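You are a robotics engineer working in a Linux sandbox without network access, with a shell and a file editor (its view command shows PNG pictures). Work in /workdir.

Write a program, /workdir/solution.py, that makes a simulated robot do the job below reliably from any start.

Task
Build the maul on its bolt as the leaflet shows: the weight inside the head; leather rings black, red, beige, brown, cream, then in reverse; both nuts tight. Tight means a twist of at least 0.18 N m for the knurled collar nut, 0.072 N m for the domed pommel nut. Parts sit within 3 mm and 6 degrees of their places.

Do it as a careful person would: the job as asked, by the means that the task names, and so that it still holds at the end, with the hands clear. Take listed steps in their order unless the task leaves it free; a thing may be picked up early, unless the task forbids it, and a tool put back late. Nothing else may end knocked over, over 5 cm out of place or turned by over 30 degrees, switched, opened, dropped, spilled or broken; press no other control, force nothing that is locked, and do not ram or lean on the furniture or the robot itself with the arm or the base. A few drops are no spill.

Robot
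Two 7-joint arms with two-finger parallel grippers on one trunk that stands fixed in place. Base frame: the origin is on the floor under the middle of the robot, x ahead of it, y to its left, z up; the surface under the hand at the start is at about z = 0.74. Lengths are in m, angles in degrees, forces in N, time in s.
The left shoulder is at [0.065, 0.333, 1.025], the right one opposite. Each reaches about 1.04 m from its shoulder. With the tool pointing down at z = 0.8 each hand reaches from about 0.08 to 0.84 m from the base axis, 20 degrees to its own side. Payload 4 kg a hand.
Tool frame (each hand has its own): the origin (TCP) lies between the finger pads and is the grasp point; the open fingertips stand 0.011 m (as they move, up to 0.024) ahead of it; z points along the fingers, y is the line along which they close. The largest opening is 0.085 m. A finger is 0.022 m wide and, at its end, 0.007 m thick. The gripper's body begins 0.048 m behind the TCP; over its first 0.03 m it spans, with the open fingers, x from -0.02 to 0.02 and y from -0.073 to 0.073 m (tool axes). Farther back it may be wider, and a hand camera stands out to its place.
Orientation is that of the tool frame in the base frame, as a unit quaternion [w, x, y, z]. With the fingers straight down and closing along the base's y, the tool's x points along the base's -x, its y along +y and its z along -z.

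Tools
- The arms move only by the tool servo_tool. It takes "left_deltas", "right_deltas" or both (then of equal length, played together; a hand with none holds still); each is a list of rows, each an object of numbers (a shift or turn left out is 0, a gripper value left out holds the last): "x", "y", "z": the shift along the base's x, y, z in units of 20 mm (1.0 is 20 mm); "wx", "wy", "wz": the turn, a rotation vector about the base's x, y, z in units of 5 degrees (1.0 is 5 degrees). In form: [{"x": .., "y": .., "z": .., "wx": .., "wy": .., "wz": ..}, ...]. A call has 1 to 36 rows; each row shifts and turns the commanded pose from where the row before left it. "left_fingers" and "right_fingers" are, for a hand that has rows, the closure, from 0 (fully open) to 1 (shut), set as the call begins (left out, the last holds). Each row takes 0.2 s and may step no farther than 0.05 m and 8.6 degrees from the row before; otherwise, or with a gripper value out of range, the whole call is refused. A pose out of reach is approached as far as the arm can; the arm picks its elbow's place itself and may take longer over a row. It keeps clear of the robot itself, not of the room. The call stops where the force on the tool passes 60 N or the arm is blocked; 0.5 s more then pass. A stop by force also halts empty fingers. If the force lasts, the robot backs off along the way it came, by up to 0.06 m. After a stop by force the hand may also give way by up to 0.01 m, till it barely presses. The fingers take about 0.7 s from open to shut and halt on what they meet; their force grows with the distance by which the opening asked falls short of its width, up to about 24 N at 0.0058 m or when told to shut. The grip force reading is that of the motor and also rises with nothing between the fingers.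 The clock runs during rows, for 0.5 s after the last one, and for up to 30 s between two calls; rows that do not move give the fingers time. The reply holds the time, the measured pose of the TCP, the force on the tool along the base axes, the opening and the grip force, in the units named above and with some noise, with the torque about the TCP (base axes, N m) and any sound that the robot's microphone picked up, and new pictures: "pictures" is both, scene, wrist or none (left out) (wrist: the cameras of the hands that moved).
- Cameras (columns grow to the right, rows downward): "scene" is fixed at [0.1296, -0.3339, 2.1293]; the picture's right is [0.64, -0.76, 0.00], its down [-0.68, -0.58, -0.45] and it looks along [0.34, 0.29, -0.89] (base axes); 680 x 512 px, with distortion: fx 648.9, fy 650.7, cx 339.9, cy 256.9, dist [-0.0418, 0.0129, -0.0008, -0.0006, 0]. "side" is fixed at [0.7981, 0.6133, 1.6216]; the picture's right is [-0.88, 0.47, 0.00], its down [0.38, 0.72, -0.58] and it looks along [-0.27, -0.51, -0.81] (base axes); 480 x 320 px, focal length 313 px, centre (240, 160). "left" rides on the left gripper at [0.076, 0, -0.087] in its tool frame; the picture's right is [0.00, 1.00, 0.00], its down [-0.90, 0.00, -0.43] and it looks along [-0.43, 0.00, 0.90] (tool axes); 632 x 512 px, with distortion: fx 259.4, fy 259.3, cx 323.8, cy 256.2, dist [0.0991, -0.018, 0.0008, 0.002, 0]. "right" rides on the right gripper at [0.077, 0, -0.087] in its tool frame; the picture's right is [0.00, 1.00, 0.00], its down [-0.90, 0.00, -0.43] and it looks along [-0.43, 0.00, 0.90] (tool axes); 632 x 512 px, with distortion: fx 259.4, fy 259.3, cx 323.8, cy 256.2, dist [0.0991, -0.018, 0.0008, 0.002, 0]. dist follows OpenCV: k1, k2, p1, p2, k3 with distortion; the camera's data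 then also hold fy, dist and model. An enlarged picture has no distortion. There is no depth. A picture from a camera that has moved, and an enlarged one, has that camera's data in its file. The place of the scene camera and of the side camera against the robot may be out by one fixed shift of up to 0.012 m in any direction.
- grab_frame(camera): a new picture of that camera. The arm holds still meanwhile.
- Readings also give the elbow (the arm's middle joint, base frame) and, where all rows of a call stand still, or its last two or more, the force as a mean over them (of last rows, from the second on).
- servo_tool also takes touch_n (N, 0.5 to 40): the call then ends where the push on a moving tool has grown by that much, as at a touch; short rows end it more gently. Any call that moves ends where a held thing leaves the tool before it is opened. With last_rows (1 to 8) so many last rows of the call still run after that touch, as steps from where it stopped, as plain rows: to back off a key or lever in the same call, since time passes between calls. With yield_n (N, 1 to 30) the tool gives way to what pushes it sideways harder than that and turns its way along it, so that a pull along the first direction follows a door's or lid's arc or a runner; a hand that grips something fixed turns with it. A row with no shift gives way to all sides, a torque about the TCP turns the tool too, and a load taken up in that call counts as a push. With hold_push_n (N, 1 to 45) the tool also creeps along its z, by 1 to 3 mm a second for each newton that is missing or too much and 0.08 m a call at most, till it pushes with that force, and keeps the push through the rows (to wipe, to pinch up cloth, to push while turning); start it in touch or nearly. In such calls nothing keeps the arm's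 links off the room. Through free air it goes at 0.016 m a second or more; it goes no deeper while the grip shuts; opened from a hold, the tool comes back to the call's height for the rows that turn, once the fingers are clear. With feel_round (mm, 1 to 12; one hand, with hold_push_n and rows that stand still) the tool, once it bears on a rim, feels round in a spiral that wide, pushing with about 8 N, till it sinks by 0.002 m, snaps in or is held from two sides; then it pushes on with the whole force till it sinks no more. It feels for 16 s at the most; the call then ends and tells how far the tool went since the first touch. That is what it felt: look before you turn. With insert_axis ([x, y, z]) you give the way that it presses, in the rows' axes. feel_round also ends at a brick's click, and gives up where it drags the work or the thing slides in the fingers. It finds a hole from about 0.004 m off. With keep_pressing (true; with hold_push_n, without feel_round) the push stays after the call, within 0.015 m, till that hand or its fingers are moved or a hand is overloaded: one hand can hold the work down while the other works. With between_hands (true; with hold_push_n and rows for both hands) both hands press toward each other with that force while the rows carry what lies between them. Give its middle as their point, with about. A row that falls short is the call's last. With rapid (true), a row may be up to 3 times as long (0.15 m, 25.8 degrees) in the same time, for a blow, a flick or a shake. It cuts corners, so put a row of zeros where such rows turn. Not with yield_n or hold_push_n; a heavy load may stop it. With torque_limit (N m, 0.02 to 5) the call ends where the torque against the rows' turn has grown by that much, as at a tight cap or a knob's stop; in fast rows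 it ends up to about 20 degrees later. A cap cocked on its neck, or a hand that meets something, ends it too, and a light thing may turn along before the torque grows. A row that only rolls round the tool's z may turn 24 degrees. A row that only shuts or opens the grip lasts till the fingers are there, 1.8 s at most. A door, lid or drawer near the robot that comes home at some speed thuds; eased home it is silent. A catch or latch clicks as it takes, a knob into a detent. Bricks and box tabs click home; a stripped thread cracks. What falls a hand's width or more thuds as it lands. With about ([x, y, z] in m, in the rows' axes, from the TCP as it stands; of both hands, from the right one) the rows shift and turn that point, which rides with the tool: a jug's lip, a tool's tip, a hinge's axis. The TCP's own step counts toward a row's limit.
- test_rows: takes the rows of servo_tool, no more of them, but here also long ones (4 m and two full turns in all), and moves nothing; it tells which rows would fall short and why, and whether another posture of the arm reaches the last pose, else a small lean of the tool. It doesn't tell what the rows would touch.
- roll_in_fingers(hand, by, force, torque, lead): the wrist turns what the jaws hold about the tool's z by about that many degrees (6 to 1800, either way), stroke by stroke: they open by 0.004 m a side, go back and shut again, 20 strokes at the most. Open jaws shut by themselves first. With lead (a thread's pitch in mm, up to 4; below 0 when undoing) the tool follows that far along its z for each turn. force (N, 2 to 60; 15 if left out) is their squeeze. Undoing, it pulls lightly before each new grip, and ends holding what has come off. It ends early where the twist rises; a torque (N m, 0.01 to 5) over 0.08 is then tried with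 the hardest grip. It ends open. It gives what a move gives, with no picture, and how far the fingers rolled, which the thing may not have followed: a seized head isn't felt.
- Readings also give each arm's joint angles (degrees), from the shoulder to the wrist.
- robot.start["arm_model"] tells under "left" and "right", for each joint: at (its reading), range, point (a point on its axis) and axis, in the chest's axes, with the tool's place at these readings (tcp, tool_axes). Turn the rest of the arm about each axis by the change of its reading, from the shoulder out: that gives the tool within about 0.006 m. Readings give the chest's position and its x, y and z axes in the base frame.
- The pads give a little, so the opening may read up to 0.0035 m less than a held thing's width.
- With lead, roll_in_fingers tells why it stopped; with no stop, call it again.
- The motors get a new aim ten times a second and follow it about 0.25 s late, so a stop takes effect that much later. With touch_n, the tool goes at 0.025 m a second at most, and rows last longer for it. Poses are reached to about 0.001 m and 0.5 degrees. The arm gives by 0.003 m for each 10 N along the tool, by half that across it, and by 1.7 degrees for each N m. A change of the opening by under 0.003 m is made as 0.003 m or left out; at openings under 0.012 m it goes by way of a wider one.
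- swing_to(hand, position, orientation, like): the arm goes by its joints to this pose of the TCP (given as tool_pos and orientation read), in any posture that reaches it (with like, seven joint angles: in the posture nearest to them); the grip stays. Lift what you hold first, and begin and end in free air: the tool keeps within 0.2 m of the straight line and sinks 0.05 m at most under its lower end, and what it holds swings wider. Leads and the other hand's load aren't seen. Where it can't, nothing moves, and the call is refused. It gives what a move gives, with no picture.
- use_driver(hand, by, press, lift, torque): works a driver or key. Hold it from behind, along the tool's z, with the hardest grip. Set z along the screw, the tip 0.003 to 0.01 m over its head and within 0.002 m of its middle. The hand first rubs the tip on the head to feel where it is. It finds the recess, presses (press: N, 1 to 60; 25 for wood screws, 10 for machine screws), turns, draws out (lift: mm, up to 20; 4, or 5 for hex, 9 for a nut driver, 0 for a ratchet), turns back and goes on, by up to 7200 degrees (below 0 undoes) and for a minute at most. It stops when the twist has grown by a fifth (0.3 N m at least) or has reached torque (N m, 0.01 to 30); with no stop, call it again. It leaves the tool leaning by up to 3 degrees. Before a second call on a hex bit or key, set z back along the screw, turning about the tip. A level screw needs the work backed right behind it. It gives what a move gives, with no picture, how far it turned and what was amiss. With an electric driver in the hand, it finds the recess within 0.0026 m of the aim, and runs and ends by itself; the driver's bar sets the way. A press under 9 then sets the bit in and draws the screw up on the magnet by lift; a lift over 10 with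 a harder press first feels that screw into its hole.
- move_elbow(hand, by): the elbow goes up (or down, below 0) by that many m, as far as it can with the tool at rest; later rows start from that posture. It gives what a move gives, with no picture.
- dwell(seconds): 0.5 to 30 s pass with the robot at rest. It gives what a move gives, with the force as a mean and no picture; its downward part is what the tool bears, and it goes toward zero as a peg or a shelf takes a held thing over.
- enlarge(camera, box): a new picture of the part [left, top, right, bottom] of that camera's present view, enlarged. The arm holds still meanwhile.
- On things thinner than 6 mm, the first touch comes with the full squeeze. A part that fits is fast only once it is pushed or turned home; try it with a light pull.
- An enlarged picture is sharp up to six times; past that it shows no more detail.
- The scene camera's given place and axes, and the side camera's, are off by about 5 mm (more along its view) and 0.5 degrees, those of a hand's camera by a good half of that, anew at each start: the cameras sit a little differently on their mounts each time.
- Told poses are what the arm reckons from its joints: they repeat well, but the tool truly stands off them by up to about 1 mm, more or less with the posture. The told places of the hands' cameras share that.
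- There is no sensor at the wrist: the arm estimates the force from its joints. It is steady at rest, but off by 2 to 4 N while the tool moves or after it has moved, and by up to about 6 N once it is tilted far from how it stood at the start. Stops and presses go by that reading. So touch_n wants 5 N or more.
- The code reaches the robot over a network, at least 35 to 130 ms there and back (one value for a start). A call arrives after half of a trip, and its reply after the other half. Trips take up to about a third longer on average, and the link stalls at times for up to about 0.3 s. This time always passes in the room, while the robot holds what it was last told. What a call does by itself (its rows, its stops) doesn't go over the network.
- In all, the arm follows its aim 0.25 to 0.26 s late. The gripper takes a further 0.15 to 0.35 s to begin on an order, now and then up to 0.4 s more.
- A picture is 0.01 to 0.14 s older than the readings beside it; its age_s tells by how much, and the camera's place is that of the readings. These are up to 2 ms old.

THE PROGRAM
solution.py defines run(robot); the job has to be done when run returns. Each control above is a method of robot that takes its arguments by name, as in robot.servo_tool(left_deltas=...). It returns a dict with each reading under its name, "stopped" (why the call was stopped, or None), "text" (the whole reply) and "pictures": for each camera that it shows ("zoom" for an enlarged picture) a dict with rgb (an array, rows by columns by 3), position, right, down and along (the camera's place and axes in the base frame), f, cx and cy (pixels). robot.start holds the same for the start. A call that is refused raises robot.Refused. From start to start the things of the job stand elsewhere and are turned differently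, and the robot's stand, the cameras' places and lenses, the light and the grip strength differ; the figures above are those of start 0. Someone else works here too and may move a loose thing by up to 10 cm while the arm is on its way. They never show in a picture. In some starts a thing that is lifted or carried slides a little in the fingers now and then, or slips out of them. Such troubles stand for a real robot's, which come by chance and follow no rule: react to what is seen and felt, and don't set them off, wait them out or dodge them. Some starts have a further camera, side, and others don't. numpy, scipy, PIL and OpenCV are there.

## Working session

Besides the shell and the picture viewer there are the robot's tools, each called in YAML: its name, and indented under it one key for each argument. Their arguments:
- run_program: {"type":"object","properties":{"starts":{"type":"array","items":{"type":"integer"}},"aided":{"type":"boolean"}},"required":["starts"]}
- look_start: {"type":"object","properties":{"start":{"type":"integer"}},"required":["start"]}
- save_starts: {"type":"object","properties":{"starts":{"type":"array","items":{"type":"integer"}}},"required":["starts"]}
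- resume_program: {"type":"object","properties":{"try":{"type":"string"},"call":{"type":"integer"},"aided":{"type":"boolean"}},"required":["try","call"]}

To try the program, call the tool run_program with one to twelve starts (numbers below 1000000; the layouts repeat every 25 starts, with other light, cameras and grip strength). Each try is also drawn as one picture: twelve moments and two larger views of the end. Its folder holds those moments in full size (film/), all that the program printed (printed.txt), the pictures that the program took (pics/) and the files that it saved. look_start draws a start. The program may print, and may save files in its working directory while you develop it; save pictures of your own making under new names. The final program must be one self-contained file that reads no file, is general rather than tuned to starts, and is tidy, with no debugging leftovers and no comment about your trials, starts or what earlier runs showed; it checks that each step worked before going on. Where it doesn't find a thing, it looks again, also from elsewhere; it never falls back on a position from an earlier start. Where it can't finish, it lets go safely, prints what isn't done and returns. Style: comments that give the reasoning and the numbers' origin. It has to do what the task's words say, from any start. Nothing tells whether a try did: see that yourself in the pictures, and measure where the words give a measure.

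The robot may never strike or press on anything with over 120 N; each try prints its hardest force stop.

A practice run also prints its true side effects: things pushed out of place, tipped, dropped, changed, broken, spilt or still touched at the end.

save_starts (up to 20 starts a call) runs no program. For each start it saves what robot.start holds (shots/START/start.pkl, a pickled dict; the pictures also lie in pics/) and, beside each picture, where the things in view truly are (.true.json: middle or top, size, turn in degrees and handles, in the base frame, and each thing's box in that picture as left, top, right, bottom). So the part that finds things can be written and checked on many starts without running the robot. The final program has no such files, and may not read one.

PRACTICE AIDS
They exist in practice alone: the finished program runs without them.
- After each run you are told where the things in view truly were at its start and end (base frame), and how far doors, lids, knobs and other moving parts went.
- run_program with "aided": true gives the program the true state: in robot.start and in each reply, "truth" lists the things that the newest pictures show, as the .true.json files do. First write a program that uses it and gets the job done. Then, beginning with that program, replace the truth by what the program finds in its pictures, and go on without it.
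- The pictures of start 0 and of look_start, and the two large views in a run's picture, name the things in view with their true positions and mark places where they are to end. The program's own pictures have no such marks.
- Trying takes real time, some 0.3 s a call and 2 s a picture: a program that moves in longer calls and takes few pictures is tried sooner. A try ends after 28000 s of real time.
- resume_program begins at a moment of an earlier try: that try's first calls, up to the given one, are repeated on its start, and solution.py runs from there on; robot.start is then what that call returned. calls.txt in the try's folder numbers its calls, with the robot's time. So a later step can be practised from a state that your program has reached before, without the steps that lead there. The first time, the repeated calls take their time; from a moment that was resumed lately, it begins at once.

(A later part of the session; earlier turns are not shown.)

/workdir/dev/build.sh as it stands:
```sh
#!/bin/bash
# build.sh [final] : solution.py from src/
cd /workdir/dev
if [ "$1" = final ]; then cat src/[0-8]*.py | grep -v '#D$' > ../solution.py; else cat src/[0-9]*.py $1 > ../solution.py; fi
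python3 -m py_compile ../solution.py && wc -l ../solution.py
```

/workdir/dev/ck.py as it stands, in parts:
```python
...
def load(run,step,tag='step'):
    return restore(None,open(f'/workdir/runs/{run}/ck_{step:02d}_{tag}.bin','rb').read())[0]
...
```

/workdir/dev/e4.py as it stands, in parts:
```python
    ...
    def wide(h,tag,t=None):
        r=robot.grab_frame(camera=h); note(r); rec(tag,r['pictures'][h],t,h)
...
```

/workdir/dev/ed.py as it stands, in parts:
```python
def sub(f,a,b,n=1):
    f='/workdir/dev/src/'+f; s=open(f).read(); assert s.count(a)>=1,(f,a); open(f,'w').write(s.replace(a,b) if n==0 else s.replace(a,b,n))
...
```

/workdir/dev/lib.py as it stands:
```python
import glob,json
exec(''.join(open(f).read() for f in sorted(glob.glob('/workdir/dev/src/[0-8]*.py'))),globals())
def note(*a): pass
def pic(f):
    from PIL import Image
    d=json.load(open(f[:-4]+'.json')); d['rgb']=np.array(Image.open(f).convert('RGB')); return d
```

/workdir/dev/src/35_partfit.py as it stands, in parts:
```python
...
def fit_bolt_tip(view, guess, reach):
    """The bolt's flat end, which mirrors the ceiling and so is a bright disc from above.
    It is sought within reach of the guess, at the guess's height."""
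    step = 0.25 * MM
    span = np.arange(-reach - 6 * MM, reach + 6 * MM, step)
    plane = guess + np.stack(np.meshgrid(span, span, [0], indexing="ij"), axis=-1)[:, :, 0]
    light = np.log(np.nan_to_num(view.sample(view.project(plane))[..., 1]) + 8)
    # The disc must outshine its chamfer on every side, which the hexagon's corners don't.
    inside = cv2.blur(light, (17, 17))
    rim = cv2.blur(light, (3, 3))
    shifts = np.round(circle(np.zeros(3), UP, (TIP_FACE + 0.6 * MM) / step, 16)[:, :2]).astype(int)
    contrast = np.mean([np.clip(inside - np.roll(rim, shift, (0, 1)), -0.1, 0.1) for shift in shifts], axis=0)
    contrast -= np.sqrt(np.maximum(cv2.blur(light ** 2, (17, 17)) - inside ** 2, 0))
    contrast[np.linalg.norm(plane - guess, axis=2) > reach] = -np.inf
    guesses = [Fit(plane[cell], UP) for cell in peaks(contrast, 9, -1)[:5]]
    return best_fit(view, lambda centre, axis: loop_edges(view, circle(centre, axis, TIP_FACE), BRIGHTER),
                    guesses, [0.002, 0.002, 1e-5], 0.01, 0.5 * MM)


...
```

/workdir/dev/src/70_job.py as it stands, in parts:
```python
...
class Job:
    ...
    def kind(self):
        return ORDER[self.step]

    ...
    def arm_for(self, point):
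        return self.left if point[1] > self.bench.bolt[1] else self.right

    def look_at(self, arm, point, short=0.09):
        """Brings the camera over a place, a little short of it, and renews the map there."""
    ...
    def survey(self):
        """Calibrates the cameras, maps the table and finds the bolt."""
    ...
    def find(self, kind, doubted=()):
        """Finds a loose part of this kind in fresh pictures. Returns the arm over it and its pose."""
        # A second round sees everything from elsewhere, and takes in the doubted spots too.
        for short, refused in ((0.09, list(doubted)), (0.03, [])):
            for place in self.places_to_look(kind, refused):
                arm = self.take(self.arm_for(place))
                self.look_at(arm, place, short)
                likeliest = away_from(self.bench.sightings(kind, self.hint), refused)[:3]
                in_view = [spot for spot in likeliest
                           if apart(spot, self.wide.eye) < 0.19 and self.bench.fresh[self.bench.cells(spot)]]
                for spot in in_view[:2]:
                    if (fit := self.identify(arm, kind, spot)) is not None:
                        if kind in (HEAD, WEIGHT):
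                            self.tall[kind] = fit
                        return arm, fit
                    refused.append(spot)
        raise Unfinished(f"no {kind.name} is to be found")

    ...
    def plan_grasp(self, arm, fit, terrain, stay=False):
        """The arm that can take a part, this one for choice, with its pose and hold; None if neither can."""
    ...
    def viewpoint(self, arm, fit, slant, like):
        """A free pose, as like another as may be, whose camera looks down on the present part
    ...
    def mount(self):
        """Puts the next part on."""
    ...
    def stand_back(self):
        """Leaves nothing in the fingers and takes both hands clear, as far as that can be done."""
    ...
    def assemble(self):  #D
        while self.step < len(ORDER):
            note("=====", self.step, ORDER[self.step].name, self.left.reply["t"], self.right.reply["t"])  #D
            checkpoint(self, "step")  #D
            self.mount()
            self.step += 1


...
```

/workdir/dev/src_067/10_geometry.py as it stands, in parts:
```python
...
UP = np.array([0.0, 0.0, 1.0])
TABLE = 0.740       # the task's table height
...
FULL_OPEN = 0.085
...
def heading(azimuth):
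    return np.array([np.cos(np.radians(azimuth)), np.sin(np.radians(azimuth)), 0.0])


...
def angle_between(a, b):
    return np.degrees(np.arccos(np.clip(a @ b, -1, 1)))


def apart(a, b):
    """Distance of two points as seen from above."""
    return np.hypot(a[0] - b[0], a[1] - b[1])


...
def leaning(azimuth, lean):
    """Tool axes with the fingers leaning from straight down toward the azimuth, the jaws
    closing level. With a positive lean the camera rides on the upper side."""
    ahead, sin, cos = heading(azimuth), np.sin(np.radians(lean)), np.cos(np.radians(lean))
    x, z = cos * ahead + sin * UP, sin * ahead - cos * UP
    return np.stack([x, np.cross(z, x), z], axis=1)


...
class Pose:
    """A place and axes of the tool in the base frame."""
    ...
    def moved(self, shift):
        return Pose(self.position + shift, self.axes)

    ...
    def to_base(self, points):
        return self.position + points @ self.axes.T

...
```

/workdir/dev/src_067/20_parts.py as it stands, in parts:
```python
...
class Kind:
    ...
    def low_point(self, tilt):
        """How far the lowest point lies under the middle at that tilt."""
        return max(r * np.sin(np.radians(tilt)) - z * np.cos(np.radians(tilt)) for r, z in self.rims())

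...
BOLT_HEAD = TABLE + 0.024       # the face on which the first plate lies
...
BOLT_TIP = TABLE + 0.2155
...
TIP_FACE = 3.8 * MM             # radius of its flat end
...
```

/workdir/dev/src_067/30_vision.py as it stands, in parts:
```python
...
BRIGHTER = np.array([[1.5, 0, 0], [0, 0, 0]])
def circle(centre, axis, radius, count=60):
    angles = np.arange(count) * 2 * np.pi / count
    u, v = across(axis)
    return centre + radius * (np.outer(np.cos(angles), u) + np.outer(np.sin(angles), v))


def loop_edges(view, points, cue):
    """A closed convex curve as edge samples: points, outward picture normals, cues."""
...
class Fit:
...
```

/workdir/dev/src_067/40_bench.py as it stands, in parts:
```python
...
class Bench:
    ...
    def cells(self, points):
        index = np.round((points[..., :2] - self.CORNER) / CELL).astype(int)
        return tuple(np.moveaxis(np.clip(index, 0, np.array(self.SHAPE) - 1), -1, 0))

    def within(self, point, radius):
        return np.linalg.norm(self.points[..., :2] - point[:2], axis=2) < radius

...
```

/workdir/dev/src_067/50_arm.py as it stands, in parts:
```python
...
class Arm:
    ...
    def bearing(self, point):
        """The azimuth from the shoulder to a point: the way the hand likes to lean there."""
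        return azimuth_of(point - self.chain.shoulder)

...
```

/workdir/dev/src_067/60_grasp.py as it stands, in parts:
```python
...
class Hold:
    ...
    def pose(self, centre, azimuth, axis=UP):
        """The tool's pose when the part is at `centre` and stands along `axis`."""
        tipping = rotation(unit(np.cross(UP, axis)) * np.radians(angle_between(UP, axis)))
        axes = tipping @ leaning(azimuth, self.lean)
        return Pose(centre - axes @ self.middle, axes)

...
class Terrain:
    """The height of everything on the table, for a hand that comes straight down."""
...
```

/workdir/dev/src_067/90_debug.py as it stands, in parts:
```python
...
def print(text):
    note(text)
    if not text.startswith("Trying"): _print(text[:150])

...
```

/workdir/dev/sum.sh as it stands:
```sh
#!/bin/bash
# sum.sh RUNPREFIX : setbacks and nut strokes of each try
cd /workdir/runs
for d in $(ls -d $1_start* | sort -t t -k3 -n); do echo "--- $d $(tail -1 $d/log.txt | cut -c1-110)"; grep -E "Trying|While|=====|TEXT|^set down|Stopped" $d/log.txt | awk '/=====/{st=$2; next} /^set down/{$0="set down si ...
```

View /workdir/view/m.png

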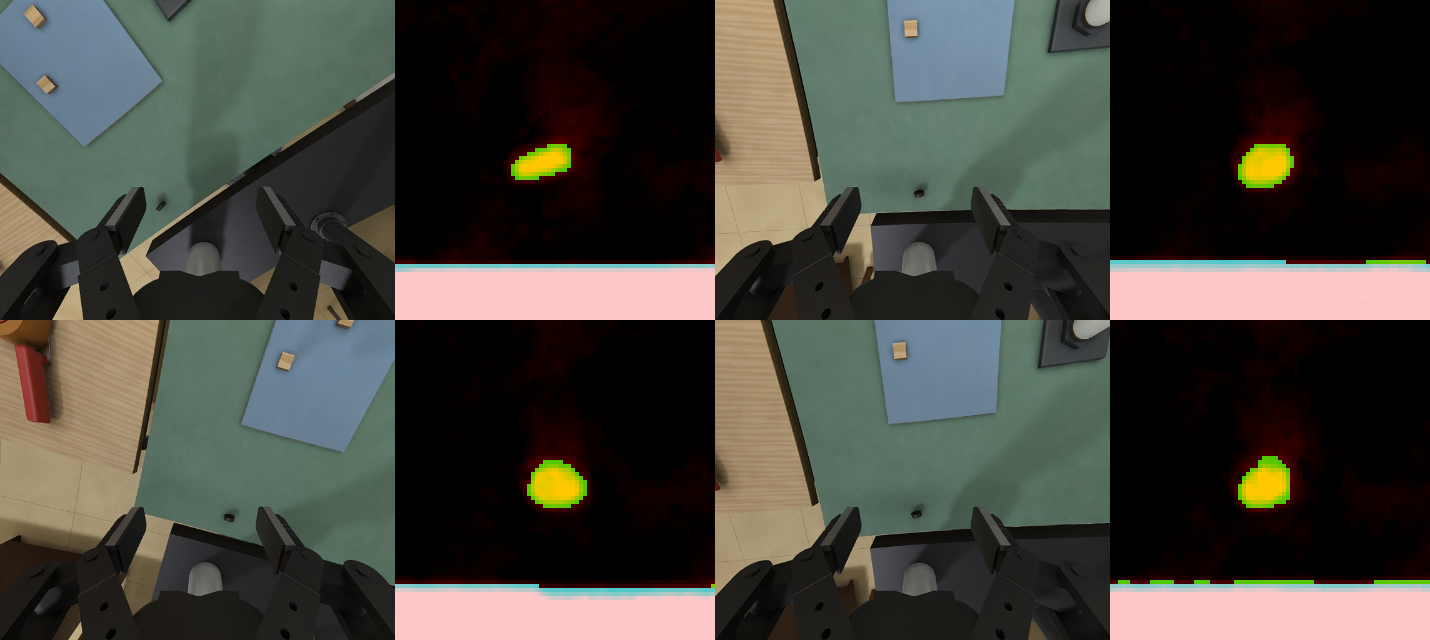

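```bash
cd /workdir/dev; cat ck.py; cat > t31.py <<'E'
from ck import *
import sys, time
job=load(sys.argv[1],14)
if isinstance(job,tuple): job=job[0]
b=job.bench
print('bolt',b.bolt,'wall',job.right.wall)
class Done(Exception): pass
def eye_for(arm,point,short):
    got=[]
    def travel(p): got.append(p); raise Done
    arm.travel=travel; arm.width=FULL_OPEN
    arm.look=lambda: (_ for _ in ()).throw(Done())
    try: job.look_at(arm,point,short)
    except Done: pass
    return got[0] if got else None
job.terrain_=job.terrain
T=job.terrain_()
job.terrain=lambda *a,**k:T
xs=[0.23,0.27,0.32,0.4,0.55,0.7,0.8,0.9,0.98]; ys=np.arange(0.6,-0.75,-0.12)
print('      '+' '.join('%-9.2f'%y for y in ys))
for x in xs:
    row=[]
    for y in ys:
        p=np.array([x,y,0.0]); c=b.cells(p)
        if b.fixed[c]: row.append('#'); continue
        p[2]=b.floor[c]
        arm=job.arm_for(p); pose=eye_for(arm,p,0.09)
        s='--' if pose is None else '%02d'%(100*apart(pose.to_base(arm.mount.position),p))
        s+=' '
        for axis in (UP,heading(0),heading(45),heading(90),heading(135)):
            fit=Fit(p+UP*job.kind.low_point(angle_between(axis,UP)),axis)
            plan=job.plan_grasp(arm,fit,T)
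            a,hover=(plan[0],plan[1].moved(0.055*UP)) if plan else (arm,None)
            try:
                if hover is None or hover.axes[2,0]<-0.1: hover=job.viewpoint(a,fit,6,Pose(fit.centre,leaning(a.bearing(fit.centre),38)))
                job.viewpoint(a,fit,28,hover); ok=True
            except Setback: ok=False
            s+=('.' if plan and a is arm else 'o' if plan else 'G') if ok else ('v' if plan else 'X')
        row.append(s)
    print('%.2f  '%x+' '.join('%-9s'%r for r in row),flush=True)
E
nproc; (OMP_NUM_THREADS=1 timeout 560 python3 t31.py 067_start30206 > /tmp/a.txt 2>&1 &  OMP_NUM_THREADS=1 timeout 560 python3 t31.py 067_start30716 > /tmp/b.txt 2>&1; wait); cat /tmp/a.txt /tmp/b.txt
```

```text
from lib import *
import pickle,io,zlib
exec(open('/workdir/dev/src/90_debug.py').read().split('import pickle')[1].split('\n',1)[1])
def note(*a): pass
def load(run,step,tag='step'):
    return restore(None,open(f'/workdir/runs/{run}/ck_{step:02d}_{tag}.bin','rb').read())[0]
def mapimg(b,sc=1.6):
    c=b.colour; g=np.exp(c[...,0])*90; im=np.dstack([g*np.exp(c[...,1]-.15),g,g*np.exp(c[...,2]-.1)]).clip(0,255).astype(np.uint8)
    im[b.slant>=90]=0
    im2=im.copy(); im2[b.thing]=(255,0,255); im2[b.fixed]=(80,80,80)
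    x=slice(80,420); y=slice(120,780)
    return cv2.resize(np.vstack([im[x,y][::-1,::-1],im2[x,y][::-1,::-1]]),None,fx=sc,fy=sc,interpolation=cv2.INTER_NEAREST)
2
bolt [ 0.62508454 -0.0196509   0.9555    ] wall -0.668
      0.60      0.48      0.36      0.24      0.12      0.00      -0.12     -0.24     -0.36     -0.48     -0.60     -0.72    
0.23  #         #         21 ..GGG  19 ..GGG  11 ..GG.  01 ..GGG  11 ..GGG  19 ...G.  21 ...G.  #         #         #        
0.27  #         #         17 .....  15 .....  08 .....  00 .....  08 .....  15 .....  17 .....  #         #         #        
0.32  #         08 .....  12 .....  10 .....  04 .....  03 .....  04 .....  10 .....  12 .....  08 .....  01 .....  #        
0.40  #         01 .....  04 .....  03 .....  01 .....  05 .....  01 .....  03 .....  04 .....  01 .....  03 .....  #        
0.55  #         05 .....  05 .....  05 .....  05 G....  05 .....  05 .....  05 .....  05 GGGGG  05 .....  05 .....  #        
0.70  #         05 .....  05 .....  05 GGGGG  05 .GGGG  05 GGGGG  05 .....  05 ...GG  05 .....  05 .....  05 .....  #        
0.80  #         05 ....G  05 ...G.  05 ..G..  #         #         #         05 GGGGG  05 ...G.  05 .....  05 ..G..  #        
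0.90  #         05 ...GG  05 ...G.  05 .GGG.  #         #         #         05 XXXXX  05 ...G.  05 ..GG.  05 ..GG.  #        
0.98  #         07 X.XXX  07 X.XXX  07 XXXXX  #         #         #         07 XXXXX  07 X.XXX  07 X.XXX  13 XXXXX  #        
bolt [ 0.62492992 -0.17018318  0.95550001] wall -0.748
      0.60      0.48      0.36      0.24      0.12      0.00      -0.12     -0.24     -0.36     -0.48     -0.60     -0.72    
0.23  #         #         21 ..GGG  19 ..GGG  11 ...G.  01 ..GGG  05 ..GGG  18 ...G.  21 ...G.  16 ...GG  06 .....  03 GGGGG 
0.27  #         #         17 .....  16 .....  08 .....  00 .....  05 .....  15 .....  17 .....  12 .....  04 .....  03 .G... 
0.32  #         #         12 .....  11 .....  05 .....  03 .....  05 .....  10 .....  12 .....  08 .....  01 .....  05 .G... 
0.40  #         #         04 .....  03 .....  01 .GG.G  05 .....  05 .....  03 .....  04 .....  01 .....  03 .....  05 .G... 
0.55  #         #         05 .....  05 G....  05 .....  05 .....  05 .....  05 .....  05 .....  05 .....  05 .....  05 .G... 
0.70  #         #         05 .....  05 G....  05 G.GG.  05 .....  05 GGGG.  05 .....  05 .....  05 .GGGG  05 .....  05 .GG.. 
0.80  #         #         05 ...GG  05 .....  05 .....  #         #         #         #         05 .....  05 ..G..  05 .GGG. 
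0.90  #         #         05 ...GG  05 ...G.  05 ..GG.  #         #         #         #         05 ...GG  05 ..GG.  07 .XXX. 
0.98  #         #         07 XXXXX  07 X.XXX  11 XXXXX  #         #         #         07 XXXXX  07 XXXXX  13 XXXXX  13 XXXXX 
```

```bash
cd /workdir/dev; cp -r src src_069; python3 - <<'E'
from ed import *
sub("70_job.py", """                in_view = [spot for spot in likeliest
                           if apart(spot, self.wide.eye) < 0.19 and self.bench.fresh[self.bench.cells(spot)]]
""", """                # A far spot is left for a better look, unless it was the aim and the camera gets no nearer.
                in_view = [spot for spot in likeliest if self.bench.fresh[self.bench.cells(spot)]
                           and (apart(spot, self.wide.eye) < 0.19 or apart(spot, place) < 0.035)]
""")
sub("35_partfit.py", "lambda centre, axis: loop_edges(view, circle(centre, axis, TIP_FACE), BRIGHTER)", "lambda centre, axis: loop_edges(view, circle(centre, axis, TIP_FACE), BRIGHTER)")
E
cat > x20.py <<'E'

def run(robot):
    first = pickle.load(open("/workdir/shots/40408/start.pkl", "rb"))
    for k in ("arm_model", "chest position", "chest axes"):
        robot.start.setdefault(k, first[k])
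    job = Job(robot)
    job.step = 14
    try:
        job.survey()
        job.assemble()
        print("done")
    except (Unfinished, Setback, robot.Refused) as e:
        print(f"Stopped: {e}")
    job.stand_back()
E
./build.sh x20.py; diff src_069/70_job.py src/70_job.py
```

```text
1911 ../solution.py
198,199c198,200
<                 in_view = [spot for spot in likeliest
<                            if apart(spot, self.wide.eye) < 0.19 and self.bench.fresh[self.bench.cells(spot)]]
---
>                 # A far spot is left for a better look, unless it was the aim and the camera gets no nearer.
>                 in_view = [spot for spot in likeliest if self.bench.fresh[self.bench.cells(spot)]
>                            and (apart(spot, self.wide.eye) < 0.19 or apart(spot, place) < 0.035)]
```

save_starts:
  starts: [40408]

```text
shots/40408: start.pkl, pics/000_scene.true.json, pics/000_right.true.json, pics/000_left.true.json, pics/000_side.true.json
```

resume_program:
  try: "069_start40408"
  call: 896

```text
start 40408: the program ran to its end; ended at 2092 s after 329 calls; force stops 0; side effects: none; picture: runs/071_start40408/film.png
truly, at the start (base frame, m): brass head plate middle [0.628, 0.326, 0.759], turned -90.0 degrees; nylon head middle [0.698, 0.311, 0.774], turned 90.0 degrees; brass head plate middle [0.718, 0.247, 0.759], turned -90.0 degrees; steel weight middle [0.729, 0.138, 0.774], turned 13.0 degrees; black leather ring middle [0.484, -0.308, 0.75], turned -27.0 degrees; red leather ring middle [0.49, 0.129, 0.752], turned 151.0 degrees; beige leather ring middle [0.717, -0.283, 0.753], turned 19.0 degrees; brown leather ring middle [0.608, 0.134, 0.753], turned 92.0 degrees; cream leather ring middle [0.617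, -0.175, 0.753], turned -78.0 degrees; cream leather ring middle [0.449, 0.333, 0.745], turned 56.0 degrees; brown leather ring middle [0.553, -0.405, 0.753], turned -57.0 degrees; beige leather ring middle [0.637, -0.311, 0.753], turned 45.0 degrees; red leather ring middle [0.393, -0.368, 0.745], turned -39.0 degrees; black leather ring middle [0.417, 0.169, 0.745], turned -163.0 degrees; butt washer middle [0.626, -0.375, 0.758], turned -90.0 degrees; knurled collar nut middle [0.644, 0.224, 0.754], turned -126.0 degrees
truly, at the end (base frame, m): brass head plate middle [0.625, -0.02, 0.767], turned -120.0 degrees; nylon head middle [0.625, -0.02, 0.796], turned 57.0 degrees; brass head plate middle [0.626, -0.02, 0.825], turned -117.0 degrees; steel weight middle [0.625, -0.02, 0.796], turned -6.0 degrees; black leather ring middle [0.625, -0.02, 0.934], turned -97.0 degrees; red leather ring middle [0.625, -0.02, 0.925], turned -109.0 degrees; beige leather ring middle [0.625, -0.02, 0.915], turned 27.0 degrees; brown leather ring middle [0.625, -0.02, 0.905], turned 61.0 degrees; cream leather ring middle [0.625, -0.02, 0.885], turned -75.0 degrees; cream leather ring middle [0.625, -0.02, 0.895], turned 51.0 degrees; brown leather ring middle [0.625, -0.02, 0.875], turned -89.0 degrees; beige leather ring middle [0.625, -0.02, 0.865], turned 75.0 degrees; red leather ring middle [0.625, -0.021, 0.855], turned -84.0 degrees; black leather ring middle [0.625, -0.02, 0.845], turned 127.0 degrees; butt washer middle [0.625, -0.02, 0.942], turned -73.0 degrees; knurled collar nut middle [0.625, -0.02, 0.834], turned -153.0 degrees
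done
```

```bash
cd /workdir; awk '/===== 14 /,/===== 15 /' runs/071_start40408/log.txt | cut -c1-160; dev/sum.sh 071; sed -n 765,785p runs/069_start40408/calls.txt | tr '\n' ';'
```

```text
===== 14 black ring 1634.2 1627.4
checkpoint 14 step t 1634.2
identify black ring [258.8 321.6 754.0] 89.8 0.768  colour [-117.3 19.5 4.1]
closer [260.1 322.5 753.9] 89.8 0.885 
closer [259.8 322.8 754.0] 89.9 0.937 
  foot 740.8 740.0
final [259.9 322.8 754.1] 89.9 0.936 
grasp left az 13.1 lean 50 roll 3.32e-18 overhang -1.5
in hand [-0.249 -0.059 0.776] 50.2 0.816 w 0.0276 
line up [-0.0 0.0 0.2] 50.2 0.867 tip [-0.2 0.1 0.0] 0.967
  lowered 955.5 short 0 F [0.7 2.0 1.3] 
  lowered 935.7 short 0 F [0.7 1.4 1.5] 
on bolt [0.259 0.277 0.749] 0.613 
===== 15 butt washer 1690.5 1627.4
--- 071_start40408 done
| 2090/18 2099/8 2119/20 2122/2 2130/8 2134/4 2169/5 
765 1318.3 s swing_to;766 1320.3 s swing_to;767 1320.4 s grab_frame;768 1320.7 s enlarge;769 1321.4 s enlarge;770 1323.7 s swing_to;771 1323.8 s grab_frame;772 1326.8 s swing_to;773 1329.3 s swing_to;774 1329.4 s grab_frame;775 1332.6 s swing_to;776 1332.7 s grab_frame;777 1335.7 s swing_to;778 1337.3 s swing_to;779 1337.4 s grab_frame;780 1339.3 s swing_to;781 1341.5 s swing_to;782 1341.6 s grab_frame;783 1344.6 s swing_to;784 1344.7 s grab_frame;785 1349.2 s swing_to;
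```

```bash
cd /workdir/dev; cat > t32.py <<'E'
from ck import *
import sys
job=load('067_start30206',14); b=job.bench
print('edge', b.points[~b.fixed][:,0].min())
for low in (False,True):
    things=b.thing & ~b.within(b.bolt,0.045)
    if low: things=things & ~(b.fixed & (b.points[...,0]<0.25))
    T=Terrain(b,things,[(b.bolt,0.036,BOLT_HEAD),(b.bolt,0.02,BOLT_TIP)])
    for x in (0.215,0.23,0.245,0.26):
        row=[]
        for y in (0.36,0.24,0.12,0,-0.12,-0.24,-0.36):
            p=np.array([x,y,TABLE]); s=''
            for axis in (UP,heading(0),heading(45),heading(90),heading(135)):
                fit=Fit(p+UP*job.kind.low_point(angle_between(axis,UP)),axis)
                s+='.' if job.plan_grasp(job.arm_for(p),fit,T) else 'G'
            row.append(s)
        print(low,x,' '.join(row),flush=True)
E
OMP_NUM_THREADS=1 timeout 560 python3 t32.py
```

```text
edge 0.196
False 0.215 G.GGG G.GGG ..GG. G.GGG G.GGG G.GGG G.GGG
False 0.23 ..GGG ..GGG ..GG. ..GGG ..GGG ...G. ...G.
False 0.245 ..... ..... ..... ..... ..... ..... .....
False 0.26 ..... ..... ..... ..... ..... ..... .....
True 0.215 ..... ..... ..... ..G.G ..G.. ..G.G G.G.G
True 0.23 ..... ..... ..... ..GGG ..GG. ...G. ...G.
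True 0.245 ..... ..... ..... ..... ..... ..... .....
True 0.26 ..... ..... ..... ..... ..... ..... .....
```

```bash
cd /workdir; dev/build.sh final; cp solution.py dev/final_072.py; md5sum solution.py; awk 'length>120' solution.py; grep -nE "note\(|checkpoint|keep_truth|truth|#D|open\(|pickle" solution.py; diff dev/final_069.py solution.py
```

```text
1815 ../solution.py
29a5346ad3aca96411be126cad1e7dc4  solution.py
1308,1309c1308,1310
<                 in_view = [spot for spot in likeliest
<                            if apart(spot, self.wide.eye) < 0.19 and self.bench.fresh[self.bench.cells(spot)]]
---
>                 # A far spot is left for a better look, unless it was the aim and the camera gets no nearer.
>                 in_view = [spot for spot in likeliest if self.bench.fresh[self.bench.cells(spot)]
>                            and (apart(spot, self.wide.eye) < 0.19 or apart(spot, place) < 0.035)]
```

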